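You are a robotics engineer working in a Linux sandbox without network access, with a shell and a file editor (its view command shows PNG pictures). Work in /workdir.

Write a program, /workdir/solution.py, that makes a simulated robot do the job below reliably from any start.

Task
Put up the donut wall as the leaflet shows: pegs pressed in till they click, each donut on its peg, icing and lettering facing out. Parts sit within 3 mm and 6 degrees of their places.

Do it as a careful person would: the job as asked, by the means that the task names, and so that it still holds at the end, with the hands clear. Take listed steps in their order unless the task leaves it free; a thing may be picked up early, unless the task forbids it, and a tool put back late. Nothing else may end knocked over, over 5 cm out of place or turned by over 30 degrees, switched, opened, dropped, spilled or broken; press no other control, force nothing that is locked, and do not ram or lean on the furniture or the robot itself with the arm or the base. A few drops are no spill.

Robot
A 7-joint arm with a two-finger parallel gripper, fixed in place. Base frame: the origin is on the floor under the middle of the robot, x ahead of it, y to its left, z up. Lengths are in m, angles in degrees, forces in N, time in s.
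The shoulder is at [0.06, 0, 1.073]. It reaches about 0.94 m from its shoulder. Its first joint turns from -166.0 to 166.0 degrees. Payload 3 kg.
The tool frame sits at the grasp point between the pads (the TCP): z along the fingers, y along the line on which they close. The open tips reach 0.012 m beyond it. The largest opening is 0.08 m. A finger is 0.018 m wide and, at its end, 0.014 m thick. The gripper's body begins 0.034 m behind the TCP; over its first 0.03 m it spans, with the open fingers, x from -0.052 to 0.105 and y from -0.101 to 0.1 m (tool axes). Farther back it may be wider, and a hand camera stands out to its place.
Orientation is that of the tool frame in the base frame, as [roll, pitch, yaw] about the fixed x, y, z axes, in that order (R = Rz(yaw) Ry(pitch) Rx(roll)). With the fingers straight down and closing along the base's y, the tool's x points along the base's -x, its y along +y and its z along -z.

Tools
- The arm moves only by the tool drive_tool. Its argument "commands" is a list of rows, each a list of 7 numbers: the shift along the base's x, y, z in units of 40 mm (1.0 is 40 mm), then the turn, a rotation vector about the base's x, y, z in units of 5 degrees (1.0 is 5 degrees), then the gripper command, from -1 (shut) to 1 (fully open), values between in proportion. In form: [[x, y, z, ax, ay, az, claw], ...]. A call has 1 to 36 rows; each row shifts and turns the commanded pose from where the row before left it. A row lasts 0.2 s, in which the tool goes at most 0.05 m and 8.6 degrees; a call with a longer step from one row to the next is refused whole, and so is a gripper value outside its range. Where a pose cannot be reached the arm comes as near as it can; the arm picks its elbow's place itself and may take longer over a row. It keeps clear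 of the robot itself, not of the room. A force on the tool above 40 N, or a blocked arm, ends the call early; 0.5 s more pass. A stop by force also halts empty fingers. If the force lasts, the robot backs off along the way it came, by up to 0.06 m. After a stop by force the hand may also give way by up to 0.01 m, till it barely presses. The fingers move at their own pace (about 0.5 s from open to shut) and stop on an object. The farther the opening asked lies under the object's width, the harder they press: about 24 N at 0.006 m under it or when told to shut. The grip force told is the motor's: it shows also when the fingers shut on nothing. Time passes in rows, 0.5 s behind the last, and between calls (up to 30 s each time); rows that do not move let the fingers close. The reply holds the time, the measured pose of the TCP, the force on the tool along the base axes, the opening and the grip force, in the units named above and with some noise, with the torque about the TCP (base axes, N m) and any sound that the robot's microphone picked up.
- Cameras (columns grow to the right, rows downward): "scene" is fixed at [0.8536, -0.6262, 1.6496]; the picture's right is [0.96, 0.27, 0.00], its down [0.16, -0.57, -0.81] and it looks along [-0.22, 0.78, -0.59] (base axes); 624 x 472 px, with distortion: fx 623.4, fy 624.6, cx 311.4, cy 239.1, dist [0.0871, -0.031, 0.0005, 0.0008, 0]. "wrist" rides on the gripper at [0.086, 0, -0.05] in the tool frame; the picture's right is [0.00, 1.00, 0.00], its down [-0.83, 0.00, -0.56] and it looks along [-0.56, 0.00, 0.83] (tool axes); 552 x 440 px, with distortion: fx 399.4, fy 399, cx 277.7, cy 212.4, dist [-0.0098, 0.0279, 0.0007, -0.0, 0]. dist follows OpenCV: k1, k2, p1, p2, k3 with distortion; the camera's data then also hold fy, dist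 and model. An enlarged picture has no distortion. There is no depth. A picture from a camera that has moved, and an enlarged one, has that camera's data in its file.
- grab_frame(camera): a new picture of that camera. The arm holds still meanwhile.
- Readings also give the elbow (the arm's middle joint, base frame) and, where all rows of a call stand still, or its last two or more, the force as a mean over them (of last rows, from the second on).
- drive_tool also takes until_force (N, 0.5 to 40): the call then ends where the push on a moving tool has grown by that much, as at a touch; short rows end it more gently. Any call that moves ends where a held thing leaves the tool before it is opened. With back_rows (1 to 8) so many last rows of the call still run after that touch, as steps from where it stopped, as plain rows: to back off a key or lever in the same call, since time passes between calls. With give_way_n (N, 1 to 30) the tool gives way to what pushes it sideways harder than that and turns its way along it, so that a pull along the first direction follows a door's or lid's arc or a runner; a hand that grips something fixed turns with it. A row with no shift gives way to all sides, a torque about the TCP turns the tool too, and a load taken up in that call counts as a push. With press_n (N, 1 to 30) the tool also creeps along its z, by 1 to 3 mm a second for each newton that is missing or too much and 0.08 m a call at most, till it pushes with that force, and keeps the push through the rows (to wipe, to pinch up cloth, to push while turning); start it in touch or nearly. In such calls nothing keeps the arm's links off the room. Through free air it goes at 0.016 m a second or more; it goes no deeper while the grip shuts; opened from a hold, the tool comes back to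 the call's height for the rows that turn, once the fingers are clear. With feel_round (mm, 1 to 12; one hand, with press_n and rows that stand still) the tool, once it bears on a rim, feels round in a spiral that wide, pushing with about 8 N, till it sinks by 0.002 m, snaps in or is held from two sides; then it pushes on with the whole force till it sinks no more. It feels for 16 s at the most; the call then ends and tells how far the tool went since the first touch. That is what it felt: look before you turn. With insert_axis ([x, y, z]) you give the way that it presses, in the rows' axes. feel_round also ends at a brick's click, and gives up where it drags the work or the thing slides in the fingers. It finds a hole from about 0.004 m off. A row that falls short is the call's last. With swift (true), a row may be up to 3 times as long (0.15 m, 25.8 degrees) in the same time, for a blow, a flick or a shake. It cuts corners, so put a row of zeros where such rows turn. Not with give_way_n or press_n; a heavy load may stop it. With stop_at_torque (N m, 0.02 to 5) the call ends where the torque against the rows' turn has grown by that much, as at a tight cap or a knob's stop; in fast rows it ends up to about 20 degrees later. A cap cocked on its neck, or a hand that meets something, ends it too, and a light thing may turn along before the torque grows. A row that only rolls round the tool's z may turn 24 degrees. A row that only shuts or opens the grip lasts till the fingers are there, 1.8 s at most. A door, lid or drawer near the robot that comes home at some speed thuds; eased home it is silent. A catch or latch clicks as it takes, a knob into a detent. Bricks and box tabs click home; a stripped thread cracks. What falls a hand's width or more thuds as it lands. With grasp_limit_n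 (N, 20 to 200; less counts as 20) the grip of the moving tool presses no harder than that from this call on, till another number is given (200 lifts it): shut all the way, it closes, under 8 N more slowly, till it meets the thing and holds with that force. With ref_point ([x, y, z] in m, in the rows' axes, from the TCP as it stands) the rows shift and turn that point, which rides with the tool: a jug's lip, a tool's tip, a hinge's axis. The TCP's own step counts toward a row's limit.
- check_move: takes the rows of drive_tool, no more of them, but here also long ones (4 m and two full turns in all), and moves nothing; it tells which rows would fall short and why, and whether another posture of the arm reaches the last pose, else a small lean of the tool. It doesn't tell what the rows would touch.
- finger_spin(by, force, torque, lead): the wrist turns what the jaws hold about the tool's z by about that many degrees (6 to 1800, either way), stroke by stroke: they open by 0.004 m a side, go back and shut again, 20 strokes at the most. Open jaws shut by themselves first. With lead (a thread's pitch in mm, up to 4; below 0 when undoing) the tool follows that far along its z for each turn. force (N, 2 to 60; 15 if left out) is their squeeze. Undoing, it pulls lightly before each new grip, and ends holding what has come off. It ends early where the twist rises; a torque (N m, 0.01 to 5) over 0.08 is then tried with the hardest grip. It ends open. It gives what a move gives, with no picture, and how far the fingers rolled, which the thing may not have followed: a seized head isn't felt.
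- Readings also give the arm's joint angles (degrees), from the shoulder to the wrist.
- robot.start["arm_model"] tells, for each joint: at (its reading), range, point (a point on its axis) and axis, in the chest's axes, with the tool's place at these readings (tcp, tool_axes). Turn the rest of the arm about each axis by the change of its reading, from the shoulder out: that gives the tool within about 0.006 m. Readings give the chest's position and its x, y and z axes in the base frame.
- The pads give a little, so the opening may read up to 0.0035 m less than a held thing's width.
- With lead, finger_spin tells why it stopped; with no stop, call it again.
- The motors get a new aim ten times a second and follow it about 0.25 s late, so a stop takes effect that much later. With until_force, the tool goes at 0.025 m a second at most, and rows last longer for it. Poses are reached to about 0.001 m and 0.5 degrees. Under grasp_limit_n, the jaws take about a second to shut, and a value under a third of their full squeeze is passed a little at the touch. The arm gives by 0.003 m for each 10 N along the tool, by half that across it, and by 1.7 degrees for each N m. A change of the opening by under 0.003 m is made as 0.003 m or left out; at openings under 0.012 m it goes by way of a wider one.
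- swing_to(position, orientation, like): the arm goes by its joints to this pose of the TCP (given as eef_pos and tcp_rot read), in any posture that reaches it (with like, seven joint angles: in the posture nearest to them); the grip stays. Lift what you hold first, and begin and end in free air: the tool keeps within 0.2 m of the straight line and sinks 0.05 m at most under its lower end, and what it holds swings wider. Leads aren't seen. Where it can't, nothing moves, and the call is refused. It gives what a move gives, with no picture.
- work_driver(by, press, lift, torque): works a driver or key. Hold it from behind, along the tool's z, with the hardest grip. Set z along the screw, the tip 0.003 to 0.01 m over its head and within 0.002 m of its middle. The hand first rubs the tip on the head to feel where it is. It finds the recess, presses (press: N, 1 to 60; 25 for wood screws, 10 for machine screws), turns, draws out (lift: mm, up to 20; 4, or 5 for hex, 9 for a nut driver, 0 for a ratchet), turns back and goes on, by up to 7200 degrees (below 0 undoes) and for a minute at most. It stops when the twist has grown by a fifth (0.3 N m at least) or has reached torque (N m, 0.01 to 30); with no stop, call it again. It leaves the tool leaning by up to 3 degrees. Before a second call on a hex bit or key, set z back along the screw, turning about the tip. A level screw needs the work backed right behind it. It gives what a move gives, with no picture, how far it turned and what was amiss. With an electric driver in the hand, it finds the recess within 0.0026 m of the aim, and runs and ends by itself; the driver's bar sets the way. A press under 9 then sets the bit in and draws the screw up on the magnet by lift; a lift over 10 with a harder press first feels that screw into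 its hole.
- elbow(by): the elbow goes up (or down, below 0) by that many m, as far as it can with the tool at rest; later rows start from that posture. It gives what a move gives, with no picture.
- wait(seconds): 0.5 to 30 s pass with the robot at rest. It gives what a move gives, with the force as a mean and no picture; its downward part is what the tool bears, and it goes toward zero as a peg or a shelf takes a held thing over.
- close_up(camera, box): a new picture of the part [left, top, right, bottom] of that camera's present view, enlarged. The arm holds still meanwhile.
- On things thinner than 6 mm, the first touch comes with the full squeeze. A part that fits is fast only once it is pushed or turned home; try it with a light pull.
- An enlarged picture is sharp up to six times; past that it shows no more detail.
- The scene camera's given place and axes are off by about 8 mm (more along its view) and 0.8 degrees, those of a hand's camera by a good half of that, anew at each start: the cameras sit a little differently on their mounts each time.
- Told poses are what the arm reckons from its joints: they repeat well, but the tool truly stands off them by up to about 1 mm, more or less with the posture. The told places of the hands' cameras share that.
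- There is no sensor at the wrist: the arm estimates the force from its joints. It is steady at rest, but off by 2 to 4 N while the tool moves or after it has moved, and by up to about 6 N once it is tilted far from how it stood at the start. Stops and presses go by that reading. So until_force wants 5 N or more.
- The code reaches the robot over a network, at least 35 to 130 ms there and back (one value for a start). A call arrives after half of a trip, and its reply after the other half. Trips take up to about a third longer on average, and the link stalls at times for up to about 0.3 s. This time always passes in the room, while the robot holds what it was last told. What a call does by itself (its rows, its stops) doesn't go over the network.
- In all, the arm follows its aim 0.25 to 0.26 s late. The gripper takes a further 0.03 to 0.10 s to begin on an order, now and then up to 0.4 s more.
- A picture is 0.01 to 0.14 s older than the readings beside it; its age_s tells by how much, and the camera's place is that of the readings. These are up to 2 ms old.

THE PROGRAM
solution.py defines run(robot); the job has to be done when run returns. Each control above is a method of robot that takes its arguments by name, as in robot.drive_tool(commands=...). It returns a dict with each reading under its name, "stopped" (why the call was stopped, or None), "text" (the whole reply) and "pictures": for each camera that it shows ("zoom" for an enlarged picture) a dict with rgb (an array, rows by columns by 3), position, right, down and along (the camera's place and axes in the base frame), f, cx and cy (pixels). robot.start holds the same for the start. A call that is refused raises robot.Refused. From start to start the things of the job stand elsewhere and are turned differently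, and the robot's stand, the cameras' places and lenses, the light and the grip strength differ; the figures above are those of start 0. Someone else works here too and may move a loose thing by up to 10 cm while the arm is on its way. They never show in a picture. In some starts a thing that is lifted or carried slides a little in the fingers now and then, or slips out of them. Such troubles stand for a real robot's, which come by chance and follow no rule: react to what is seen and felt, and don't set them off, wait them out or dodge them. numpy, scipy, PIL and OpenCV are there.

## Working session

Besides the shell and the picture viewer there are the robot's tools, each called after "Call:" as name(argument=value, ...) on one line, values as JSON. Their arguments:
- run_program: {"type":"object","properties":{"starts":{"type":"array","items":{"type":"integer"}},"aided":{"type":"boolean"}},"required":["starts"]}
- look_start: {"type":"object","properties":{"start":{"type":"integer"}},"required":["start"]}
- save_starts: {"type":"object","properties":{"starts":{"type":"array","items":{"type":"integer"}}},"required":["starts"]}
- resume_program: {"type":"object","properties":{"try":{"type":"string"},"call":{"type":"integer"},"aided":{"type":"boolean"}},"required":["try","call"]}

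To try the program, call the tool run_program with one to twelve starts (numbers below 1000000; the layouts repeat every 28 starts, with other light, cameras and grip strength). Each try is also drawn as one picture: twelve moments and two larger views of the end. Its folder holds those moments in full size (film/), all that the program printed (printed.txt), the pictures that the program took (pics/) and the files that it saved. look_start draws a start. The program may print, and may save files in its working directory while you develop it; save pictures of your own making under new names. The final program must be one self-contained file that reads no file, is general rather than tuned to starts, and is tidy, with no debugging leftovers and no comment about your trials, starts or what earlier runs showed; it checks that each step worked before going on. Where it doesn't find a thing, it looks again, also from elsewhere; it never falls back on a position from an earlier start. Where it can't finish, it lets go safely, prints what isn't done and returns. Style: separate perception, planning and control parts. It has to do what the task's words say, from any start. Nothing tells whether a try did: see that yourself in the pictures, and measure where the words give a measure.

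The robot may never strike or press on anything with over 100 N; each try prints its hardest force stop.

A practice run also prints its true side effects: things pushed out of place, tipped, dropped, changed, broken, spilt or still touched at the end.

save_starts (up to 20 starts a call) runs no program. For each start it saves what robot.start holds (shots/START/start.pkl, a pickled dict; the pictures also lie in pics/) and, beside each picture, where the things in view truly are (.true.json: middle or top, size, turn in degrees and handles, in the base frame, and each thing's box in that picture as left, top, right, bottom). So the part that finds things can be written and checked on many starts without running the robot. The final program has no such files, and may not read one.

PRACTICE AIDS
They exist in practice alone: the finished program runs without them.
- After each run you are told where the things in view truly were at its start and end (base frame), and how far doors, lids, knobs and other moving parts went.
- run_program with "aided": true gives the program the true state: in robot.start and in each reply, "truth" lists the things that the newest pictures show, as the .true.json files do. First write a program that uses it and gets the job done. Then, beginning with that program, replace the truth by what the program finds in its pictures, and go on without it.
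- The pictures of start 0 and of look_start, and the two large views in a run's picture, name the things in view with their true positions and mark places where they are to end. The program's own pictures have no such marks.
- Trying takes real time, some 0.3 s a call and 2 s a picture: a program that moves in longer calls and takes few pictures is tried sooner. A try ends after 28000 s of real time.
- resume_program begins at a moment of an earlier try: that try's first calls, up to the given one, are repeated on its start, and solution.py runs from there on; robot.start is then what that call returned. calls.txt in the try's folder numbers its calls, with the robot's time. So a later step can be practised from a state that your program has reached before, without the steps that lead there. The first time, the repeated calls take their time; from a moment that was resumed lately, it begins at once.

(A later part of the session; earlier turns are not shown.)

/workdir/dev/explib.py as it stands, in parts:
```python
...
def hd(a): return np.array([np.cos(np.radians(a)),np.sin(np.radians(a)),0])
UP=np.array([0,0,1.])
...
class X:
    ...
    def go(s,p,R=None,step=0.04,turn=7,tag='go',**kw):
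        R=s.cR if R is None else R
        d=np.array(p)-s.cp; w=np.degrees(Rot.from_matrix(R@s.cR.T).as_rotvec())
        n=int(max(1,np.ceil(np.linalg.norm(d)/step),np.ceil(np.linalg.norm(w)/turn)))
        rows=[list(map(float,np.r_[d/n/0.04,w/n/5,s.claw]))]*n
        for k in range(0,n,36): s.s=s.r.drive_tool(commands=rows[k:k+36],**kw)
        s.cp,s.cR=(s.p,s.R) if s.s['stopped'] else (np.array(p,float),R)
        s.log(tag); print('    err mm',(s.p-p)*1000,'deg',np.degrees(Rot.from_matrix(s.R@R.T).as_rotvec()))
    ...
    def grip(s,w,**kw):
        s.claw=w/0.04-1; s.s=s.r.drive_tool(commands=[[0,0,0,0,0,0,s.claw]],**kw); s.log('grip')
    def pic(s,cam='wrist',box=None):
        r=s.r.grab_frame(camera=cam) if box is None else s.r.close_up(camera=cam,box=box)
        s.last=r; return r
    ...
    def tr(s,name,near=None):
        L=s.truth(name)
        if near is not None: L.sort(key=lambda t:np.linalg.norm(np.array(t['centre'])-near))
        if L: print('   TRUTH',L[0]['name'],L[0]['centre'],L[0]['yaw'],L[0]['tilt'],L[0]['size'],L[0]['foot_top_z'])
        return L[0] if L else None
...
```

```bash
cd /workdir; cat dev/vis.py; cat dev/grid.py; tail -30 runs/009_start16/calls.txt; tail -40 runs/009_start16/printed.txt
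```

```text
import cv2, json, numpy as np
def load(path):
    j=json.load(open(path[:-4]+'.json')); j={k:(np.array(v) if isinstance(v,list) else v) for k,v in j.items()}
    j['rgb']=cv2.imread(path)[:,:,::-1].copy(); return j
def KD(p): return np.array([[p['f'],0,p['cx']],[0,p.get('fy',p['f']),p['cy']],[0,0,1.]]),np.array(p.get('dist',np.zeros(5)),float)
def RR(p):
    R=np.array([p['right'],p['down'],p['along']]); u,_,v=np.linalg.svd(R); return u@v
def proj(p,X):
    K,D=KD(p); X=(np.reshape(X,(-1,3))-p['position'])@RR(p).T
    return cv2.projectPoints(X,np.zeros(3),np.zeros(3),K,D)[0][:,0]
def ray(p,uv):
    K,D=KD(p); n=cv2.undistortPoints(np.array(uv,float).reshape(-1,1,2),K,D)[:,0]
    return np.c_[n,np.ones(len(n))]@RR(p)
def hit(p,uv,o,n):
    d=ray(p,uv); return p['position']+d*((np.array(o)-p['position'])@n/(d@n))[:,None]
def rect(p,o,u,v,ur,vr,res):
    a=np.arange(ur[0],ur[1],res); b=np.arange(vr[1],vr[0],-res)
    A,B=np.meshgrid(a,b); X=np.array(o)+A[...,None]*u+B[...,None]*v
    uv=proj(p,X).reshape(A.shape+(2,)).astype(np.float32)
    return cv2.remap(p['rgb'],uv[...,0],uv[...,1],cv2.INTER_CUBIC)
def save(n,im): cv2.imwrite(n,im[:,:,::-1] if im.ndim==3 else im)
import sys, cv2, numpy as np
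out=sys.argv[1]; n=int(sys.argv[2]); fs=sys.argv[3:]
ims=[cv2.imread(f) for f in fs]
h=max(i.shape[0] for i in ims); w=max(i.shape[1] for i in ims)
o=[]
for f,i in zip(fs,ims):
    c=np.zeros((h,w,3),np.uint8); c[:i.shape[0],:i.shape[1]]=i
    cv2.putText(c,f.split('/')[-1][:-4],(4,14),0,0.5,(0,255,255),1)
    o.append(c)
while len(o)%n: o.append(o[0]*0)
cv2.imwrite(out,np.vstack([np.hstack(o[k:k+n]) for k in range(0,len(o),n)]))
70 81.8 s drive_tool
71 85.2 s drive_tool
72 86.8 s drive_tool
73 87.0 s grab_frame
74 88.0 s drive_tool
75 89.2 s drive_tool
76 89.3 s grab_frame
77 90.4 s drive_tool
78 92.0 s drive_tool
79 92.1 s grab_frame
80 94.0 s drive_tool
81 96.0 s swing_to
82 98.1 s swing_to
83 100.3 s swing_to
84 100.4 s grab_frame
85 100.5 s grab_frame
86 102.3 s drive_tool
87 102.4 s grab_frame
88 102.6 s close_up
89 103.4 s drive_tool
90 103.5 s grab_frame
91 103.6 s close_up
92 106.0 s drive_tool
93 106.3 s grab_frame
94 114.7 s drive_tool
95 114.8 s grab_frame
96 116.4 s drive_tool
97 118.2 s drive_tool
98 118.3 s grab_frame
99 118.5 s grab_frame
0.6000000000000001 [0.4844 0.2051 1.1553] [0.1709 0.9627 0.21  ]
0.7000000000000001 [0.4984 0.1823 1.1045] [0.3751 0.8655 0.3321]
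0.8 [0.4931 0.1804 1.0374] [0.5631 0.7614 0.3214]
0.9 [0.4622 0.2013 0.9664] [0.6876 0.6997 0.194 ]
1.0 [0.4031 0.2404 0.906 ] [ 0.7071  0.7071 -0.    ]
swing to [  96.5  -85.2 -117.1  160.5  136.7   36.   -67. ]
solution.py:146: UserWarning: Gimbal lock detected. Setting third angle to zero since it is not possible to uniquely determine all angles.
  p,R,_,_=fk(q); print('swing to',np.degrees(q).round(1)); ok=x.swing(p,R,np.degrees(q)); print('    err mm',(x.p-p)*1000); return ok
REFUSED it found no way there; nothing moved
    err mm [-96.3509 176.4837 132.6   ]
swing to [ 73.4 -34.  -40.4 142.6  45.   48.7 -14.9]
swing t 96.0 [0.4041, 0.3151, 1.172] [121.6, 8.3, -162.3] F [1.3, 0.7, 0.0] T [0.24, 0.22, 0.27] op 0.012 43.0 [71.6, -33.0, -39.0, 142.3, 46.3, 49.6, -15.7] None [] []
    err mm [ 0.3783 -0.2192  0.0591]
swing to [ 84.8 -59.2 -78.2 151.4  90.2  42.4 -40.5]
swing t 98.1 [0.495, 0.189, 1.1275] [71.1, -23.8, 169.9] F [2.8, 1.9, -1.4] T [0.54, -0.13, 0.28] op 0.012 43.1 [84.3, -57.0, -77.9, 151.4, 91.3, 44.2, -40.5] None [] []
    err mm [ 0.2648 -0.1543  0.1818]
swing to [  96.5  -85.2 -117.1  160.5  136.7   36.   -67. ]
swing t 100.3 [0.4023, 0.2407, 0.9057] [141.0, -89.9, 84.0] F [1.0, 2.0, -1.6] T [0.43, -0.33, -0.15] op 0.012 43.6 [98.3, -81.3, -116.2, 161.2, 136.3, 38.8, -63.4] None [] []
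    err mm [-0.7509  0.2837 -0.3   ]
   TRUTH donut peg [0.414, 0.252, 0.905] 135.0 90 [0.012, 0.012, 0.051] [0.898, 0.911]
   TRUTH peg board [0.486, 0.322, 0.856] -45.0 90 [0.26, 0.216, 0.012] [0.748, 0.964]
go t 102.3 [0.4389, 0.2749, 0.9063] [117.0, -89.9, 108.0] F [0.8, 2.0, -1.2] T [0.3, -0.24, -0.19] op 0.012 43.0 [109.5, -80.2, -113.4, 154.5, 141.8, 43.3, -62.2] None [] []
    err mm [ 0.4938 -0.8716  0.3   ] deg [-0.0951 -0.0309 -0.    ]
   TRUTH donut peg [0.45, 0.287, 0.905] 135.0 90 [0.012, 0.012, 0.051] [0.899, 0.911]
go t 103.4 [0.4476, 0.2837, 0.9059] [125.9, -89.9, 99.1] F [2.6, 1.1, -0.9] T [0.32, -0.28, 0.07] op 0.012 42.4 [111.9, -80.5, -112.9, 152.7, 143.0, 43.7, -62.4] None [] []
    err mm [ 0.0014 -1.264  -0.1   ] deg [-0.0987 -0.0158 -0.    ]
   TRUTH donut peg [0.459, 0.296, 0.905] 135.0 90 [0.012, 0.012, 0.051] [0.899, 0.911]
go t 106.0 [0.455, 0.2918, 0.9069] [105.0, -89.9, 120.1] F [0.7, 0.2, 0.1] T [0.4, -0.13, -0.06] op 0.012 43.1 [113.9, -80.6, -112.4, 151.1, 144.0, 44.1, -62.5] stopped in row 9: the force on the tool changed by as much as was asked; the commanded pose now lies on the row's line, as far along as the tool got ["stopped in row 9: the force on the tool changed by as much as was asked; the commanded pose now lies on the row's line, as far along as the tool got"] []
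    err mm [-4.6194 -5.1848  0.9   ] deg [-0.0866 -0.0501  0.1   ]
   TRUTH donut peg [0.467, 0.304, 0.906] 135.0 90 [0.012, 0.012, 0.051] [0.899, 0.912]
press t 114.7 [0.4805, 0.3167, 0.9221] [-177.3, -81.0, 42.4] F [-7.3, -8.7, -4.0] T [0.28, 0.08, -0.13] op 0.012 43.4 [120.6, -73.7, -105.9, 146.2, 163.6, 40.7, -65.7] stopped in row 10: it sank and bears again, or is held from two sides; the commanded pose is now the measured one ['the tool went since the first touch: [0.0252, 0.0244, 0.0152]', 'heard: snap', 'stopped in row 10: it sank and bears again, or is held from two sides; the commanded pose is now the measured one'] []
   TRUTH donut peg [0.492, 0.328, 0.918] 135.0 81 [0.012, 0.012, 0.051] [0.908, 0.928]
   TRUTH peg board [0.501, 0.337, 0.865] -45.0 79 [0.26, 0.216, 0.012] [0.758, 0.973]
   TRUTH marble foot [0.49, 0.328, 0.766] -45.0 9 [0.29, 0.14, 0.032] [0.74, 0.793]
grip t 116.4 [0.4779, 0.3133, 0.9211] [-178.8, -81.0, 43.8] F [-7.4, -8.4, -2.2] T [0.43, -0.06, -0.08] op 0.0295 0.0 [119.9, -73.5, -106.0, 146.8, 163.2, 40.8, -65.7] None [] []
go t 118.2 [0.439, 0.2758, 0.9212] [-176.2, -81.4, 41.3] F [2.1, 0.7, -0.5] T [0.36, -0.12, 0.05] op 0.03 0.0 [109.9, -72.9, -106.3, 155.5, 158.9, 40.1, -64.9] None [] []
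    err mm [3.5264 4.9264 0.1   ] deg [ 0.3922 -0.1857 -0.0129]
   TRUTH donut peg [0.469, 0.306, 0.906] 135.0 90 [0.012, 0.012, 0.051] [0.9, 0.912]
   TRUTH peg board [0.485, 0.322, 0.856] -45.0 90 [0.26, 0.216, 0.012] [0.748, 0.964]
   TRUTH marble foot [0.488, 0.325, 0.756] -45.0 0 [0.29, 0.14, 0.032] [0.74, 0.772]
```

Call:
resume_program(try="009_start16", call=89, aided=true)

```text
start 16: the program ran to its end; ended at 174 s after 65 calls; force stops 0; side effects: none; picture: runs/010_start16/film.png
truly, at the start (base frame, m): peg board middle [0.206, 0.624, 0.856], turned 43.0 degrees; donut sign middle [0.301, 0.288, 0.761], turned -57.0 degrees; pink ring donut middle [0.701, 0.143, 0.756], turned -38.0 degrees; brown ring donut middle [0.534, 0.085, 0.757], turned 17.0 degrees; white ring donut middle [0.381, 0.155, 0.75], turned 29.0 degrees; white ring donut middle [0.752, 0.061, 0.755], turned 15.0 degrees; pink ring donut middle [0.609, -0.114, 0.755], turned 158.0 degrees; brown ring donut middle [0.453, 0.012, 0.755], turned -71.0 degrees; donut peg middle [0.27, 0.448, 0.773], turned -41.0 degrees; donut peg middle [0.301, 0.485, 0.773], turned -41.0 degrees; donut peg middle [0.333, 0.521, 0.773], turned -41.0 degrees; donut peg middle [0.306, 0.417, 0.773], turned -41.0 degrees; donut peg middle [0.338, 0.453, 0.773], turned -41.0 degrees; donut peg middle [0.369, 0.49, 0.773], turned -41.0 degrees; slate platter middle [0.605, 0.042, 0.743], turned -39.0 degrees; marble foot middle [0.488, 0.325, 0.756], turned -45.0 degrees
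truly, at the end (base frame, m): peg board middle [0.485, 0.322, 0.856], turned -45.0 degrees; donut sign middle [0.485, 0.322, 0.969], turned -45.0 degrees; pink ring donut middle [0.701, 0.143, 0.756], turned -38.0 degrees; brown ring donut middle [0.471, 0.308, 0.902], turned -41.0 degrees; white ring donut middle [0.382, 0.156, 0.75], turned 29.0 degrees; white ring donut middle [0.752, 0.061, 0.755], turned 15.0 degrees; pink ring donut middle [0.609, -0.114, 0.755], turned 158.0 degrees; brown ring donut middle [0.453, 0.012, 0.755], turned -71.0 degrees; donut peg middle [0.333, 0.521, 0.773], turned -41.0 degrees; donut peg middle [0.466, 0.303, 0.904], turned 134.0 degrees; donut peg middle [0.369, 0.49, 0.773], turned -41.0 degrees; marble foot middle [0.488, 0.325, 0.756], turned -45.0 degrees; peg holder middle [0.319, 0.469, 0.748], turned -41.0 degrees; slate platter middle [0.605, 0.042, 0.743], turned -39.0 degrees; donut wall leaflet middle [0.788, 0.292, 0.873], turned -47.0 degrees
] F [0.1, -0.3, 0.2] T [0.16, 0.09, 0.01] op 0.049 3.5 [108.1, 35.2, -103.2, 133.6, 39.7, 62.1, 10.8] None [] []
    err mm [-0.4  0.   0.6] deg [ 0.2232 -0.0132  0.0998]
   TRUTH brown ring donut [0.534, 0.085, 1.006] 16.0 0 [0.054, 0.054, 0.021] [0.996, 1.017]
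swing to [ 104.3   -4.5 -107.8  142.5   71.7   53.5  -14.9]
swing t 150.4 [0.5353, 0.0881, 0.9569] [128.7, -24.3, 147.7] F [1.1, 1.5, -1.2] T [0.19, 0.28, 0.15] op 0.0489 2.3 [100.0, -5.6, -103.3, 142.5, 71.0, 52.5, -14.4] None [] []
    err mm [0.3667 0.0461 0.7261]
swing to [ 100.5  -44.3 -112.4  151.4  103.7   44.9  -40.5]
swing t 152.3 [0.4991, 0.1198, 0.8928] [96.9, -52.0, 139.7] F [2.0, 0.6, -0.8] T [0.4, -0.09, 0.07] op 0.0489 1.8 [100.0, -45.6, -112.0, 151.1, 103.2, 43.7, -40.7] None [] []
    err mm [ 0.6126  0.3345 -0.1388]
swing to [  96.5  -85.2 -117.1  160.5  136.7   36.   -67. ]
swing t 154.2 [0.4029, 0.2411, 0.9067] [27.8, -90.0, -163.0] F [1.7, 1.8, -0.6] T [0.35, -0.21, -0.03] op 0.0489 1.8 [98.3, -81.5, -116.1, 161.2, 136.5, 38.9, -63.5] None [] []
    err mm [-0.1509  0.6837  0.7   ]
   TRUTH brown ring donut [0.407, 0.245, 0.907] -45.0 90 [0.054, 0.054, 0.021] [0.869, 0.945]
go t 156.1 [0.4304, 0.2677, 0.9055] [102.4, -90.0, 122.6] F [1.2, 0.8, -1.7] T [0.53, -0.3, -0.06] op 0.0489 2.1 [106.9, -81.6, -114.2, 155.8, 140.5, 41.9, -63.4] None [] []
    err mm [-0.9351 -1.0006 -0.5   ] deg [ 0. -0.  0.]
   TRUTH brown ring donut [0.434, 0.272, 0.906] -45.0 90 [0.054, 0.054, 0.021] [0.867, 0.944]
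go t 159.1 [0.4659, 0.3032, 0.9051] [-72.8, -90.0, -62.3] F [1.6, 1.1, -1.7] T [0.41, -0.23, 0.02] op 0.0487 1.0 [117.3, -79.9, -112.2, 148.8, 144.9, 45.2, -61.2] None [] []
    err mm [-0.7905 -0.8559  0.1   ] deg [ 0.   0.  -0.1]
   TRUTH brown ring donut [0.469, 0.307, 0.905] -45.0 90 [0.054, 0.054, 0.021] [0.867, 0.943]
grip t 160.4 [0.4666, 0.303, 0.905] [111.5, -90.0, 113.5] F [0.9, 0.7, -1.1] T [0.38, -0.18, 0.03] op 0.0637 0.2 [117.3, -79.9, -112.1, 148.6, 144.8, 45.1, -61.1] None [] []
   TRUTH brown ring donut [0.47, 0.308, 0.902] -40.0 94 [0.054, 0.054, 0.021] [0.864, 0.941]
go t 163.2 [0.402, 0.239, 0.9058] [-47.9, -90.0, -87.1] F [1.5, 2.1, -1.4] T [0.42, -0.16, -0.14] op 0.0637 0.1 [100.4, -75.5, -115.1, 162.3, 135.5, 42.8, -57.8] None [] []
    err mm [-1.0509 -1.4163 -0.2   ] deg [0. 0. 0.]
   TRUTH brown ring donut [0.471, 0.308, 0.902] -41.0 94 [0.054, 0.054, 0.021] [0.864, 0.941]
   TRUTH brown ring donut [0.471, 0.308, 0.902] -41.0 94 [0.054, 0.054, 0.021] [0.864, 0.941]
```

```bash
cd /workdir; cut -c1-260 runs/010_start16/printed.txt | grep -v "err mm" | head -90; ls runs/010_start16/pics | tail -30
```

```text
go t 104.1 [0.4505, 0.2869, 0.9056] [173.8, -90.0, 51.2] F [0.7, 1.0, -0.8] T [0.34, -0.23, -0.07] op 0.012 43.4 [112.6, -81.0, -113.0, 152.0, 142.9, 44.0, -62.4] None [] []
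   #### cmd -43.0 meas -43.6 F 1.2 None
go t 104.9 [0.4514, 0.2881, 0.9056] [-6.1, -90.0, -128.9] F [1.6, 0.5, -1.2] T [0.43, -0.27, 0.02] op 0.012 42.9 [112.9, -81.0, -113.0, 151.8, 143.1, 44.0, -62.4] None [] []
   #### cmd -42.3 meas -42.1 F 1.5 None
go t 105.8 [0.4512, 0.288, 0.9057] [175.0, -90.0, 50.1] F [1.5, 0.5, -1.2] T [0.42, -0.27, 0.02] op 0.012 42.8 [112.9, -81.0, -113.0, 151.8, 143.0, 44.0, -62.4] None [] []
   #### cmd -41.6 meas -42.3 F 1.4 None
go t 106.6 [0.4522, 0.289, 0.9058] [-2.1, -89.9, -132.9] F [2.2, 0.0, -1.7] T [0.51, -0.3, 0.12] op 0.012 43.2 [113.1, -81.1, -112.9, 151.6, 143.1, 44.1, -62.5] None [] []
   #### cmd -40.9 meas -40.9 F 1.6 None
go t 107.5 [0.4521, 0.2889, 0.9058] [-4.6, -90.0, -130.4] F [2.2, 0.0, -1.6] T [0.51, -0.31, 0.12] op 0.012 43.2 [113.1, -81.1, -112.9, 151.6, 143.2, 44.1, -62.5] None [] []
   #### cmd -40.2 meas -41.0 F 1.6 None
go t 108.3 [0.4532, 0.2901, 0.9059] [-1.1, -89.9, -133.9] F [1.7, 1.8, -0.6] T [0.4, -0.2, 0.02] op 0.012 42.4 [113.4, -81.1, -112.9, 151.4, 143.2, 44.1, -62.5] None [] []
   #### cmd -39.5 meas -39.4 F 2.5 None
go t 109.1 [0.4531, 0.29, 0.9058] [-4.6, -89.9, -130.4] F [1.6, 1.8, -0.3] T [0.41, -0.19, 0.04] op 0.012 42.7 [113.4, -81.1, -112.9, 151.4, 143.2, 44.1, -62.5] None [] []
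   #### cmd -38.8 meas -39.5 F 2.4 None
go t 109.9 [0.454, 0.2908, 0.9058] [-1.6, -89.9, -133.5] F [1.6, 1.2, -0.3] T [0.37, -0.16, -0.02] op 0.012 43.5 [113.6, -81.1, -112.8, 151.2, 143.4, 44.2, -62.5] None [] []
   #### cmd -38.1 meas -38.3 F 2.0 None
go t 110.7 [0.454, 0.2908, 0.9058] [-4.0, -89.9, -131.0] F [1.5, 1.3, -0.2] T [0.41, -0.16, -0.03] op 0.012 42.8 [113.6, -81.1, -112.8, 151.2, 143.4, 44.1, -62.5] None [] []
   #### cmd -37.4 meas -38.3 F 2.0 None
go t 111.6 [0.4543, 0.2912, 0.906] [-2.2, -89.9, -132.8] F [-0.2, -1.2, -0.1] T [0.43, -0.13, -0.01] op 0.012 42.7 [113.7, -81.1, -112.8, 151.1, 143.4, 44.2, -62.5] None [] []
   #### cmd -36.7 meas -37.9 F -1.0 None
go t 112.4 [0.4543, 0.2915, 0.9064] [-4.2, -89.9, -130.8] F [-0.7, -1.9, 0.0] T [0.45, -0.15, -0.02] op 0.012 42.6 [113.8, -81.1, -112.7, 151.1, 143.5, 44.2, -62.5] None [] []
   #### cmd -36.0 meas -37.6 F -1.8 None
go t 113.2 [0.4543, 0.2915, 0.9064] [-2.5, -89.9, -132.5] F [-0.6, -1.6, 0.1] T [0.43, -0.14, -0.02] op 0.012 43.5 [113.8, -81.1, -112.7, 151.1, 143.5, 44.2, -62.5] None [] []
   #### cmd -35.3 meas -37.6 F -1.6 None
go t 114.0 [0.4552, 0.2923, 0.9065] [-1.2, -89.8, -133.8] F [-2.4, -4.4, 0.7] T [0.45, -0.13, -0.07] op 0.012 43.0 [113.9, -81.2, -112.7, 151.0, 143.6, 44.3, -62.5] None [] []
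   #### cmd -34.6 meas -36.4 F -4.8 None
go t 114.9 [0.4552, 0.2923, 0.9065] [-0.7, -89.8, -134.3] F [-2.6, -4.1, 0.8] T [0.47, -0.15, -0.07] op 0.012 43.5 [113.9, -81.2, -112.7, 151.0, 143.6, 44.3, -62.5] None [] []
   #### cmd -33.9 meas -36.4 F -4.7 None
go t 115.7 [0.4553, 0.2925, 0.9063] [1.6, -89.7, -136.7] F [-3.5, -5.8, 2.5] T [0.51, -0.19, -0.11] op 0.012 43.0 [114.0, -81.3, -112.8, 150.9, 143.4, 44.4, -62.5] None [] []
   #### cmd -33.2 meas -36.2 F -6.6 None
go t 116.5 [0.4555, 0.2926, 0.9063] [-4.9, -89.7, -130.1] F [-5.4, -6.5, 2.8] T [0.55, -0.2, -0.09] op 0.012 42.7 [114.0, -81.3, -112.7, 150.9, 143.3, 44.2, -62.4] None [] []
   #### cmd -32.5 meas -36.0 F -8.4 None
go t 117.4 [0.4553, 0.2926, 0.9063] [-6.4, -90.0, -128.6] F [-5.1, -7.5, 0.7] T [0.47, -0.18, -0.13] op 0.012 43.0 [114.1, -81.1, -112.6, 150.9, 143.8, 44.3, -62.6] None [] []
   #### cmd -31.8 meas -36.2 F -8.9 None
go t 118.2 [0.4553, 0.2926, 0.9063] [-2.4, -89.9, -132.7] F [-4.8, -7.4, 0.2] T [0.45, -0.18, -0.11] op 0.012 43.1 [114.1, -81.1, -112.7, 150.9, 143.8, 44.3, -62.6] None [] []
   #### cmd -31.1 meas -36.2 F -8.6 None
go t 119.0 [0.4555, 0.2928, 0.9062] [-3.0, -89.7, -132.0] F [-6.6, -8.6, 2.8] T [0.51, -0.25, -0.06] op 0.012 43.0 [114.2, -81.2, -112.7, 150.8, 143.5, 44.3, -62.4] None [] []
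   #### cmd -30.4 meas -35.9 F -10.7 None
go t 119.9 [0.4557, 0.293, 0.9062] [-7.1, -90.0, -128.0] F [-7.1, -11.3, 0.0] T [0.51, -0.2, -0.09] op 0.012 43.2 [114.2, -81.1, -112.6, 150.8, 143.9, 44.4, -62.6] None [] []
   #### cmd -29.7 meas -35.6 F -13.0 None
go t 120.7 [0.4562, 0.2938, 0.9066] [-14.3, -90.0, -120.6] F [-8.5, -10.7, 0.4] T [0.43, -0.14, -0.13] op 0.012 43.5 [114.3, -81.1, -112.6, 150.7, 143.9, 44.2, -62.5] None [] []
   #### cmd -29.0 meas -34.7 F -13.6 None
go t 121.5 [0.4562, 0.2938, 0.9066] [-10.2, -90.0, -124.7] F [-8.8, -10.7, 0.2] T [0.47, -0.17, -0.1] op 0.012 42.8 [114.3, -81.1, -112.6, 150.7, 143.9, 44.2, -62.5] None [] []
   #### cmd -28.3 meas -34.7 F -13.8 None
go t 122.3 [0.4562, 0.2939, 0.9064] [-1.7, -89.7, -133.3] F [-9.2, -11.6, 2.5] T [0.55, -0.28, -0.11] op 0.012 43.3 [114.4, -81.2, -112.7, 150.6, 143.6, 44.3, -62.4] None [] []
   #### cmd -27.6 meas -34.6 F -14.7 None
go t 123.2 [0.4573, 0.2946, 0.9068] [-4.0, -89.7, -131.0] F [-9.7, -11.5, 2.6] T [0.45, -0.36, -0.24] op 0.012 42.9 [114.6, -81.2, -112.6, 150.5, 143.7, 44.4, -62.4] None [] []
   #### cmd -26.9 meas -33.3 F -15.0 None
go t 124.0 [0.4575, 0.2948, 0.9068] [-0.8, -89.7, -134.1] F [-9.7, -11.4, 2.6] T [0.47, -0.38, -0.21] op 0.012 43.3 [114.6, -81.2, -112.6, 150.4, 143.7, 44.4, -62.4] None [] []
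   #### cmd -26.2 meas -33.0 F -14.9 None
go t 124.8 [0.4583, 0.2958, 0.9071] [1.4, -89.6, -136.5] F [-9.8, -12.1, 2.9] T [0.52, -0.37, -0.15] op 0.012 42.9 [114.8, -81.3, -112.5, 150.3, 143.9, 44.5, -62.5] None [] []
   #### cmd -25.5 meas -31.8 F -15.5 None
go t 125.6 [0.4585, 0.2961, 0.9072] [0.1, -89.7, -135.1] F [-9.8, -12.0, 3.3] T [0.48, -0.39, -0.14] op 0.012 42.9 [114.9, -81.2, -112.5, 150.2, 143.9, 44.4, -62.4] None [] []
   #### cmd -24.8 meas -31.4 F -15.4 None
go t 126.5 [0.4588, 0.2963, 0.9072] [2.6, -89.4, -137.6] F [-11.1, -12.7, 6.8] T [0.5, -0.38, -0.13] op 0.012 42.8 [115.0, -81.3, -112.5, 150.1, 143.6, 44.6, -62.4] None [] []
   #### cmd -24.1 meas -31.1 F -16.8 None
go t 127.3 [0.4591, 0.2971, 0.9074] [3.7, -89.4, -138.7] F [-10.1, -12.9, 6.2] T [0.52, -0.4, -0.09] op 0.012 43.0 [115.2, -81.4, -112.5, 150.0, 143.7, 44.6, -62.3] None [] []
   #### cmd -23.4 meas -30.3 F -16.3 None
go t 128.1 [0.4591, 0.2972, 0.9073] [2.2, -89.4, -137.2] F [-9.7, -12.7, 6.1] T [0.53, -0.42, -0.11] op 0.012 43.0 [115.2, -81.3, -112.5, 150.0, 143.7, 44.6, -62.3] None [] []
   #### cmd -22.7 meas -30.2 F -15.8 None
w t 129.2 [0.4592, 0.2972, 0.9071] [2.0, -89.5, -137.0] F [-9.6, -12.4, 5.6] T [0.53, -0.4, -0.1] op 0.012 42.8 [115.2, -81.3, -112.5, 150.0, 143.7, 44.6, -62.3] None [] []
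   TRUTH donut peg [0.471, 0.309, 0.907] 134.0 93 [0.012, 0.012, 0.051] [0.9, 0.914]
   TRUTH peg board [0.491, 0.327, 0.858] -45.0 86 [0.26, 0.216, 0.012] [0.75, 0.966]
go t 130.2 [0.4583, 0.2959, 0.9065] [-4.5, -89.7, -130.4] F [-8.0, -10.5, 1.7] T [0.53, -0.33, -0.09] op 0.012 42.8 [114.9, -81.2, -112.5, 150.2, 143.8, 44.4, -62.3] None [] []
grip t 132.2 [0.458, 0.2951, 0.9059] [170.7, -90.0, 54.1] F [1.8, 2.4, -1.3] T [0.45, -0.22, -0.12] op 0.03 0.1 [114.8, -80.8, -112.5, 150.5, 144.3, 44.5, -62.5] None [] []
go t 133.5 [0.4056, 0.2434, 0.9061] [166.3, -90.0, 58.5] F [1.3, 2.3, -2.1] T [0.62, -0.23, -0.18] op 0.03 0.0 [100.9, -77.6, -115.2, 161.4, 136.7, 42.1, -60.0] None [] []
   TRUTH donut peg [0.466, 0.303, 0.905] 134.0 94 [0.012, 0.012, 0.051] [0.897, 0.912]
   TRUTH peg board [0.485, 0.322, 0.856] -45.0 90 [0.26, 0.216, 0.012] [0.748, 0.964]
swing to [ 103.   -39.8 -111.1  152.2  105.1   49.   -36.9]
swing t 135.5 [0.4951, 0.1421, 0.9089] [94.9, -53.5, 144.0] F [2.1, 1.0, -0.4] T [0.33, -0.05, 0.09] op 0.03 0.0 [102.3, -41.4, -110.5, 152.0, 104.3, 47.5, -36.9] None [] []
swing to [ 105.1   -2.1 -106.9  143.    73.6   55.8  -13.8]
swing t 137.4 [0.5282, 0.106, 0.9595] [128.7, -25.8, 148.9] F [1.3, 2.3, -0.3] T [0.13, 0.13, 0.15] op 0.03 0.0 [98.9, -3.3, -100.6, 143.0, 72.8, 54.8, -13.5] None [] []
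swing to [ 107.3   36.8 -102.7  133.4   41.    62.9   10. ]
swing t 139.3 [0.5339, 0.0849, 1.0105] [-180.0, -0.1, 150.1] F [0.5, 0.6, 0.3] T [0.06, 0.04, 0.0] op 0.03 0.1 [107.1, 36.9, -102.6, 133.4, 41.2, 63.2, 9.7] None [] []
grip t 140.5 [0.5338, 0.0848, 1.0105] [179.9, -0.2, 150.1] F [0.3, 0.5, 0.6] T [0.06, 0.04, 0.02] op 0.07 0.1 [107.1, 36.9, -102.6, 133.4, 41.3, 63.2, 9.7] None [] []
go t 142.9 [0.5343, 0.0852, 0.8312] [179.9, -0.2, 150.1] F [-0.7, -0.3, -0.4] T [0.08, 0.02, 0.08] op 0.07 0.1 [80.1, 39.4, -65.0, 136.0, 59.2, 42.3, -0.1] None [] []
   TRUTH brown ring donut [0.534, 0.085, 0.757] 17.0 0 [0.054, 0.054, 0.021] [0.747, 0.768]
go t 143.9 [0.5342, 0.0852, 0.8311] [179.9, -0.2, 150.1] F [-0.7, -0.3, -0.4] T [0.09, 0.02, 0.09] op 0.07 0.0 [80.1, 39.4, -65.0, 136.0, 59.2, 42.2, -0.1] None [] []
   TRUTH brown ring donut [0.534, 0.085, 0.757] 17.0 0 [0.054, 0.054, 0.021] [0.747, 0.768]
go t 145.2 [0.5342, 0.0846, 0.7606] [179.9, -0.2, 150.1] F [0.5, -0.1, 1.0] T [0.04, 0.09, 0.13] op 0.07 0.0 [70.6, 46.6, -52.6, 132.2, 69.9, 38.1, -6.5] None [] []
grip t 146.1 [0.5339, 0.0849, 0.7608] [179.9, -0.2, 150.1] F [0.4, -0.2, 1.2] T [0.06, 0.11, 0.08] op 0.049 2.7 [70.6, 46.6, -52.6, 132.3, 69.9, 38.1, -6.5] stopped in row 1: the held thing left the tool; the commanded pose is now the measured one ['stopped in
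   TRUTH brown ring donut [0.534, 0.085, 0.757] 17.0 0 [0.054, 0.054, 0.021] [0.747, 0.768]
go t 148.2 [0.5336, 0.085, 1.0111] [179.8, -0.1, 150.1] F [0.1, -0.3, 0.2] T [0.16, 0.09, 0.01] op 0.049 3.5 [108.1, 35.2, -103.2, 133.6, 39.7, 62.1, 10.8] None [] []
   TRUTH brown ring donut [0.534, 0.085, 1.006] 16.0 0 [0.054, 0.054, 0.021] [0.996, 1.017]
swing to [ 104.3   -4.5 -107.8  142.5   71.7   53.5  -14.9]
swing t 150.4 [0.5353, 0.0881, 0.9569] [128.7, -24.3, 147.7] F [1.1, 1.5, -1.2] T [0.19, 0.28, 0.15] op 0.0489 2.3 [100.0, -5.6, -103.3, 142.5, 71.0, 52.5, -14.4] None [] []
swing to [ 100.5  -44.3 -112.4  151.4  103.7   44.9  -40.5]
swing t 152.3 [0.4991, 0.1198, 0.8928] [96.9, -52.0, 139.7] F [2.0, 0.6, -0.8] T [0.4, -0.09, 0.07] op 0.0489 1.8 [100.0, -45.6, -112.0, 151.1, 103.2, 43.7, -40.7] None [] []
swing to [  96.5  -85.2 -117.1  160.5  136.7   36.   -67. ]
swing t 154.2 [0.4029, 0.2411, 0.9067] [27.8, -90.0, -163.0] F [1.7, 1.8, -0.6] T [0.35, -0.21, -0.03] op 0.0489 1.8 [98.3, -81.5, -116.1, 161.2, 136.5, 38.9, -63.5] None [] []
147_wrist.json
147_wrist.png
151_wrist.json
151_wrist.png
159_wrist.json
159_wrist.png
161_wrist.json
161_wrist.png
164_wrist.json
164_wrist.png
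166_wrist.json
166_wrist.png
171_wrist.json
171_wrist.png
173_wrist.json
173_wrist.png
175_wrist.json
175_wrist.png
178_wrist.json
178_wrist.png
180_wrist.json
180_wrist.png
183_wrist.json
183_wrist.png
184_scene.json
184_scene.png
185_zoom.json
185_zoom.png
```

View /workdir/runs/010_start16/film.png

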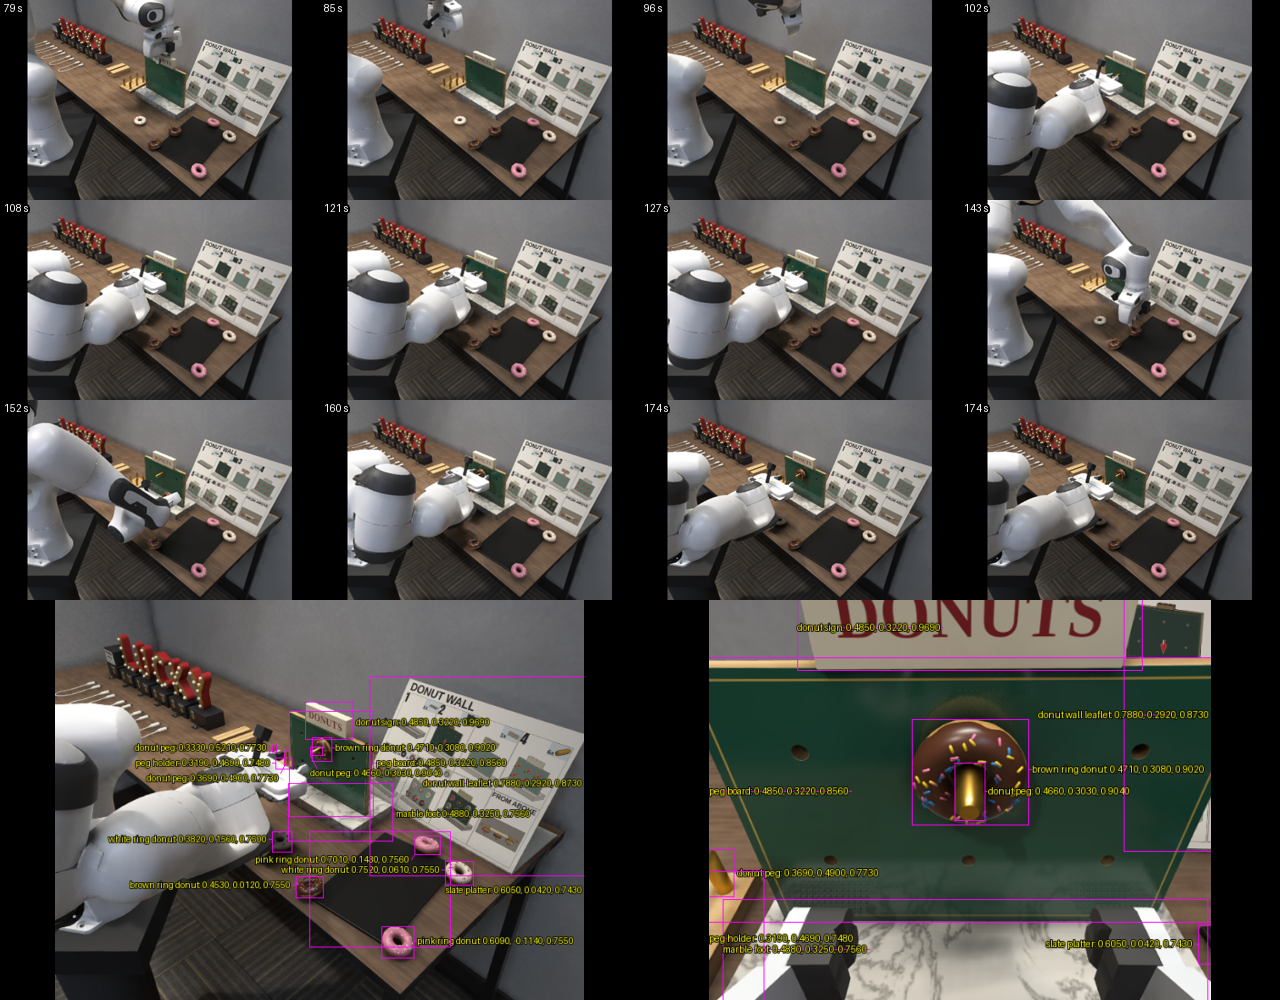

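```bash
cd /workdir; cat > dev/e7.py <<'E'
def run(robot):
    x=X(robot); f=hd(45); l=hd(135); s=0.575*f-0.115*l-0.004*f
    x.claw=-1
    Rh=np.c_[UP,np.cross(f,UP),f]; h=s-0.006*f+[0,0,0.906]
    x.cp=h-0.047*f; x.cR=Rh
    x.go(h-0.06*f,Rh); h=h-0.0757*UP
    x.go(h-0.06*f,Rh,step=0.02); x.go(h-0.047*f,Rh,step=0.005); x.pic(); x.tr('donut peg',x.p); x.tr('peg board')
    x.log=lambda t:None
    for k in range(26):
        d=0.043-0.001*k
        x.go(h-d*f,Rh); F=np.array(x.s['force']); e=(x.p-h)*1000
        print('   #### cmd %.1f meas %.1f l %.1f z %.1f F %.1f %.1f %.1f'%(-d*1000,e@f,e@l,e[2],F@f,F@l,F[2]),x.s['torque'],'snap' in x.s['text'])
        if k%3==0: x.pic(); x.tr('donut peg',x.p); x.tr('peg board')
        if 'snap' in x.s['text']: break
    x.s=robot.wait(seconds=0.5); print(x.s['text'])
    x.pic(); x.tr('donut peg',x.p); x.tr('peg board')
    x.go(x.cp-0.003*f)
    x.grip(0.03); x.go(x.cp-0.08*f); x.pic(); x.tr('donut peg',x.p); x.tr('peg board'); x.tr('foot')
E
cat dev/kin.py dev/explib.py dev/e7.py > solution.py
```

```text
(no output)
```

Call:
resume_program(try="009_start16", call=89, aided=true)

```text
start 16: the program ran to its end; ended at 135 s after 45 calls; force stops 0; side effects: none; picture: runs/011_start16/film.png
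truly, at the start (base frame, m): peg board middle [0.206, 0.624, 0.856], turned 43.0 degrees; donut sign middle [0.301, 0.288, 0.761], turned -57.0 degrees; pink ring donut middle [0.701, 0.143, 0.756], turned -38.0 degrees; brown ring donut middle [0.534, 0.085, 0.757], turned 17.0 degrees; white ring donut middle [0.381, 0.155, 0.75], turned 29.0 degrees; white ring donut middle [0.752, 0.061, 0.755], turned 15.0 degrees; pink ring donut middle [0.609, -0.114, 0.755], turned 158.0 degrees; brown ring donut middle [0.453, 0.012, 0.755], turned -71.0 degrees; donut peg middle [0.27, 0.448, 0.773], turned -41.0 degrees; donut peg middle [0.301, 0.485, 0.773], turned -41.0 degrees; donut peg middle [0.333, 0.521, 0.773], turned -41.0 degrees; donut peg middle [0.306, 0.417, 0.773], turned -41.0 degrees; donut peg middle [0.338, 0.453, 0.773], turned -41.0 degrees; donut peg middle [0.369, 0.49, 0.773], turned -41.0 degrees; slate platter middle [0.605, 0.042, 0.743], turned -39.0 degrees; marble foot middle [0.488, 0.325, 0.756], turned -45.0 degrees
truly, at the end (base frame, m): peg board middle [0.491, 0.328, 0.856], turned -45.0 degrees; donut sign middle [0.491, 0.328, 0.969], turned -45.0 degrees; pink ring donut middle [0.701, 0.143, 0.756], turned -38.0 degrees; brown ring donut middle [0.534, 0.085, 0.757], turned 17.0 degrees; white ring donut middle [0.382, 0.156, 0.75], turned 29.0 degrees; white ring donut middle [0.752, 0.061, 0.755], turned 15.0 degrees; pink ring donut middle [0.609, -0.114, 0.755], turned 158.0 degrees; brown ring donut middle [0.453, 0.012, 0.755], turned -71.0 degrees; donut peg middle [0.27, 0.448, 0.773], turned -41.0 degrees; donut peg middle [0.301, 0.485, 0.773], turned -41.0 degrees; donut peg middle [0.333, 0.521, 0.773],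 turned -41.0 degrees; donut peg middle [0.474, 0.311, 0.83], turned 134.0 degrees; donut peg middle [0.369, 0.49, 0.773], turned -41.0 degrees; marble foot middle [0.494, 0.332, 0.756], turned -45.0 degrees; peg holder middle [0.319, 0.469, 0.748], turned -41.0 degrees; slate platter middle [0.605, 0.042, 0.743], turned -39.0 degrees
, -0.35, -0.21] False
   TRUTH donut peg [0.468, 0.306, 0.829] 134.0 91 [0.012, 0.012, 0.051] [0.822, 0.835]
   TRUTH peg board [0.492, 0.329, 0.856] -45.0 88 [0.26, 0.216, 0.012] [0.748, 0.964]
    err mm [-7.362  -6.3275 -0.4   ] deg [ 0.   0.  -0.1]
   #### cmd -24.0 meas -33.7 l 0.7 z -0.4 F -23.9 -2.1 0.2 [0.56, -0.42, -0.25] False
    err mm [-6.3692 -5.2346 -0.3   ] deg [0.  0.  0.1]
   #### cmd -23.0 meas -31.2 l 0.8 z -0.3 F -20.0 -1.2 -2.7 [0.47, -0.31, -0.06] False
    err mm [-7.0763 -5.9417 -0.5   ] deg [-0.  -0.   0.1]
   #### cmd -22.0 meas -31.2 l 0.8 z -0.5 F -22.2 -1.4 -0.5 [0.52, -0.34, -0.11] False
   TRUTH donut peg [0.47, 0.308, 0.829] 134.0 91 [0.012, 0.012, 0.051] [0.822, 0.836]
   TRUTH peg board [0.493, 0.33, 0.856] -45.0 88 [0.26, 0.216, 0.012] [0.748, 0.964]
    err mm [-2.8834 -2.7488  0.1   ] deg [ 0.0916 -0.0401  0.1   ]
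   #### cmd -21.0 meas -25.0 l 0.1 z 0.1 F -9.8 -1.2 1.3 [0.45, -0.29, -0.22] False
    err mm [-3.5905 -3.3559  0.2   ] deg [0. 0. 0.]
   #### cmd -20.0 meas -24.9 l 0.2 z 0.2 F -10.1 -1.6 -0.2 [0.41, -0.24, -0.26] False
    err mm [-4.1976 -4.063   0.2   ] deg [-0.  0.  0.]
   #### cmd -19.0 meas -24.8 l 0.1 z 0.2 F -12.0 -0.8 0.0 [0.42, -0.24, -0.26] False
   TRUTH donut peg [0.475, 0.312, 0.83] 134.0 93 [0.012, 0.012, 0.051] [0.823, 0.837]
   TRUTH peg board [0.493, 0.33, 0.856] -45.0 88 [0.26, 0.216, 0.012] [0.748, 0.964]
    err mm [-3.9047 -4.1701  0.4   ] deg [ 0.  0. -0.]
   #### cmd -18.0 meas -23.7 l -0.2 z 0.4 F -13.2 -1.4 0.0 [0.52, -0.25, -0.17] False
time: 130.7
eef_pos: [0.4642, 0.3014, 0.8307]
tcp_rot: [107.0, -90.0, 118.0]
force: [-8.1, -10.2, -0.2]
mean force: [-8.21, -10.2, -0.07]
torque: [0.52, -0.25, -0.14]
opening: 0.012
grip_force: 42.8
joint angles: [122.1, -83.7, -122.5, 143.6, 133.6, 48.8, -57.4]
elbow: [0.2881, -0.2329, 1.0641]
chest position: [-0.0003, -0.0002, 1.0729]
chest axes: [[1.0, 0.0, 0.0003], [0.0, 1.0, 0.0003], [-0.0003, -0.0003, 1.0]]
   TRUTH donut peg [0.475, 0.313, 0.83] 134.0 92 [0.012, 0.012, 0.051] [0.823, 0.837]
   TRUTH peg board [0.493, 0.331, 0.856] -45.0 88 [0.26, 0.216, 0.012] [0.748, 0.964]
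    err mm [-1.8834 -2.1488  0.4   ] deg [-0.  -0.   0.1]
    err mm [-0.2148 -0.6803  0.5   ] deg [ 0.   0.  -0.1]
   TRUTH donut peg [0.474, 0.311, 0.83] 134.0 93 [0.012, 0.012, 0.051] [0.823, 0.837]
   TRUTH peg board [0.491, 0.328, 0.856] -45.0 90 [0.26, 0.216, 0.012] [0.748, 0.964]
   TRUTH marble foot [0.494, 0.332, 0.756] -45.0 0 [0.29, 0.14, 0.032] [0.74, 0.772]
```

```bash
cd /workdir; cut -c1-220 $(ls -d runs/* | tail -1)/printed.txt | grep -v "err mm" | head -90
```

```text
go t 104.1 [0.4387, 0.2749, 0.9057] [177.6, -90.0, 47.5] F [1.0, 1.7, -1.4] T [0.48, -0.16, -0.15] op 0.012 43.4 [109.5, -80.2, -113.6, 154.6, 141.3, 43.6, -61.9] None [] []
go t 105.5 [0.4381, 0.2759, 0.8298] [-1.8, -89.9, -133.2] F [0.4, 0.3, -1.2] T [0.47, -0.14, -0.1] op 0.012 42.9 [116.7, -81.9, -125.0, 148.9, 129.6, 49.2, -56.6] None [] []
go t 106.8 [0.4478, 0.2849, 0.8299] [-8.9, -90.0, -126.1] F [1.4, 1.5, -1.4] T [0.44, -0.21, -0.02] op 0.012 43.3 [118.6, -82.6, -124.1, 147.0, 131.0, 49.0, -56.9] None [] []
   TRUTH donut peg [0.459, 0.297, 0.829] 135.0 90 [0.012, 0.012, 0.051] [0.822, 0.835]
   TRUTH peg board [0.486, 0.322, 0.856] -45.0 90 [0.26, 0.216, 0.012] [0.748, 0.964]
   #### cmd -43.0 meas -43.6 l -0.7 z -0.6 F 1.9 -1.1 -0.5 [0.34, -0.19, 0.06] False
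   TRUTH donut peg [0.462, 0.299, 0.829] 135.0 90 [0.012, 0.012, 0.051] [0.822, 0.835]
   TRUTH peg board [0.486, 0.322, 0.856] -45.0 90 [0.26, 0.216, 0.012] [0.748, 0.964]
   #### cmd -42.0 meas -42.1 l -0.6 z -0.5 F 1.6 -0.9 -1.6 [0.46, -0.25, 0.03] False
   #### cmd -41.0 meas -40.9 l -0.5 z -0.7 F 0.1 -0.8 -1.0 [0.47, -0.22, -0.03] False
   #### cmd -40.0 meas -40.9 l -0.5 z -0.7 F 1.1 -0.8 -1.6 [0.45, -0.21, -0.01] False
   TRUTH donut peg [0.464, 0.301, 0.828] 135.0 90 [0.012, 0.012, 0.051] [0.822, 0.835]
   TRUTH peg board [0.487, 0.323, 0.856] -45.0 89 [0.26, 0.216, 0.012] [0.748, 0.964]
   #### cmd -39.0 meas -40.4 l -0.5 z -0.6 F -1.2 -0.8 -0.7 [0.43, -0.22, -0.08] False
   #### cmd -38.0 meas -40.3 l -0.5 z -0.6 F -2.3 -0.8 -0.6 [0.41, -0.18, -0.09] False
   #### cmd -37.0 meas -40.3 l -0.5 z -0.6 F -6.0 -1.2 -0.2 [0.43, -0.21, -0.1] False
   TRUTH donut peg [0.464, 0.301, 0.829] 135.0 90 [0.012, 0.012, 0.051] [0.822, 0.835]
   TRUTH peg board [0.488, 0.324, 0.856] -45.0 88 [0.26, 0.216, 0.012] [0.748, 0.964]
   #### cmd -36.0 meas -40.0 l -0.2 z -0.5 F -9.9 -1.6 0.4 [0.42, -0.22, -0.12] False
   #### cmd -35.0 meas -40.0 l -0.1 z -0.5 F -10.1 -1.6 0.4 [0.43, -0.19, -0.11] False
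   #### cmd -34.0 meas -39.9 l -0.1 z -0.6 F -14.1 -2.1 0.9 [0.42, -0.21, -0.15] False
   TRUTH donut peg [0.465, 0.302, 0.829] 135.0 90 [0.012, 0.012, 0.051] [0.822, 0.835]
   TRUTH peg board [0.488, 0.324, 0.856] -45.0 88 [0.26, 0.216, 0.012] [0.748, 0.964]
   #### cmd -33.0 meas -39.8 l -0.0 z -0.4 F -15.4 -1.4 -1.0 [0.39, -0.12, -0.11] False
   #### cmd -32.0 meas -39.8 l 0.0 z -0.6 F -17.6 -3.5 1.3 [0.42, -0.15, -0.07] False
   #### cmd -31.0 meas -39.6 l 0.2 z -0.6 F -20.6 -2.8 2.0 [0.33, -0.13, -0.22] False
   TRUTH donut peg [0.465, 0.302, 0.829] 134.0 91 [0.012, 0.012, 0.051] [0.822, 0.835]
   TRUTH peg board [0.488, 0.324, 0.856] -45.0 88 [0.26, 0.216, 0.012] [0.748, 0.964]
   #### cmd -30.0 meas -39.3 l 0.2 z -0.5 F -22.8 -1.7 0.1 [0.43, -0.18, -0.18] False
   #### cmd -29.0 meas -39.3 l 0.2 z -0.7 F -24.0 -2.4 2.5 [0.42, -0.21, -0.21] False
   #### cmd -28.0 meas -36.8 l 0.3 z -0.5 F -20.5 -2.1 -0.7 [0.38, -0.22, -0.02] False
   TRUTH donut peg [0.466, 0.304, 0.829] 134.0 91 [0.012, 0.012, 0.051] [0.822, 0.835]
   TRUTH peg board [0.49, 0.326, 0.856] -45.0 88 [0.26, 0.216, 0.012] [0.748, 0.964]
   #### cmd -27.0 meas -36.3 l 0.4 z -0.5 F -21.9 -2.3 -1.1 [0.41, -0.25, -0.11] False
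   #### cmd -26.0 meas -35.5 l 0.6 z -0.8 F -23.2 -2.0 1.0 [0.44, -0.31, -0.06] False
   #### cmd -25.0 meas -33.8 l 0.5 z -0.3 F -19.9 -0.7 -2.4 [0.53, -0.35, -0.21] False
   TRUTH donut peg [0.468, 0.306, 0.829] 134.0 91 [0.012, 0.012, 0.051] [0.822, 0.835]
   TRUTH peg board [0.492, 0.329, 0.856] -45.0 88 [0.26, 0.216, 0.012] [0.748, 0.964]
   #### cmd -24.0 meas -33.7 l 0.7 z -0.4 F -23.9 -2.1 0.2 [0.56, -0.42, -0.25] False
   #### cmd -23.0 meas -31.2 l 0.8 z -0.3 F -20.0 -1.2 -2.7 [0.47, -0.31, -0.06] False
   #### cmd -22.0 meas -31.2 l 0.8 z -0.5 F -22.2 -1.4 -0.5 [0.52, -0.34, -0.11] False
   TRUTH donut peg [0.47, 0.308, 0.829] 134.0 91 [0.012, 0.012, 0.051] [0.822, 0.836]
   TRUTH peg board [0.493, 0.33, 0.856] -45.0 88 [0.26, 0.216, 0.012] [0.748, 0.964]
   #### cmd -21.0 meas -25.0 l 0.1 z 0.1 F -9.8 -1.2 1.3 [0.45, -0.29, -0.22] False
   #### cmd -20.0 meas -24.9 l 0.2 z 0.2 F -10.1 -1.6 -0.2 [0.41, -0.24, -0.26] False
   #### cmd -19.0 meas -24.8 l 0.1 z 0.2 F -12.0 -0.8 0.0 [0.42, -0.24, -0.26] False
   TRUTH donut peg [0.475, 0.312, 0.83] 134.0 93 [0.012, 0.012, 0.051] [0.823, 0.837]
   TRUTH peg board [0.493, 0.33, 0.856] -45.0 88 [0.26, 0.216, 0.012] [0.748, 0.964]
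   #### cmd -18.0 meas -23.7 l -0.2 z 0.4 F -13.2 -1.4 0.0 [0.52, -0.25, -0.17] False
time: 130.7
eef_pos: [0.4642, 0.3014, 0.8307]
tcp_rot: [107.0, -90.0, 118.0]
force: [-8.1, -10.2, -0.2]
mean force: [-8.21, -10.2, -0.07]
torque: [0.52, -0.25, -0.14]
opening: 0.012
grip_force: 42.8
joint angles: [122.1, -83.7, -122.5, 143.6, 133.6, 48.8, -57.4]
elbow: [0.2881, -0.2329, 1.0641]
chest position: [-0.0003, -0.0002, 1.0729]
chest axes: [[1.0, 0.0, 0.0003], [0.0, 1.0, 0.0003], [-0.0003, -0.0003, 1.0]]
   TRUTH donut peg [0.475, 0.313, 0.83] 134.0 92 [0.012, 0.012, 0.051] [0.823, 0.837]
   TRUTH peg board [0.493, 0.331, 0.856] -45.0 88 [0.26, 0.216, 0.012] [0.748, 0.964]
   TRUTH donut peg [0.474, 0.311, 0.83] 134.0 93 [0.012, 0.012, 0.051] [0.823, 0.837]
   TRUTH peg board [0.491, 0.328, 0.856] -45.0 90 [0.26, 0.216, 0.012] [0.748, 0.964]
   TRUTH marble foot [0.494, 0.332, 0.756] -45.0 0 [0.29, 0.14, 0.032] [0.74, 0.772]
```

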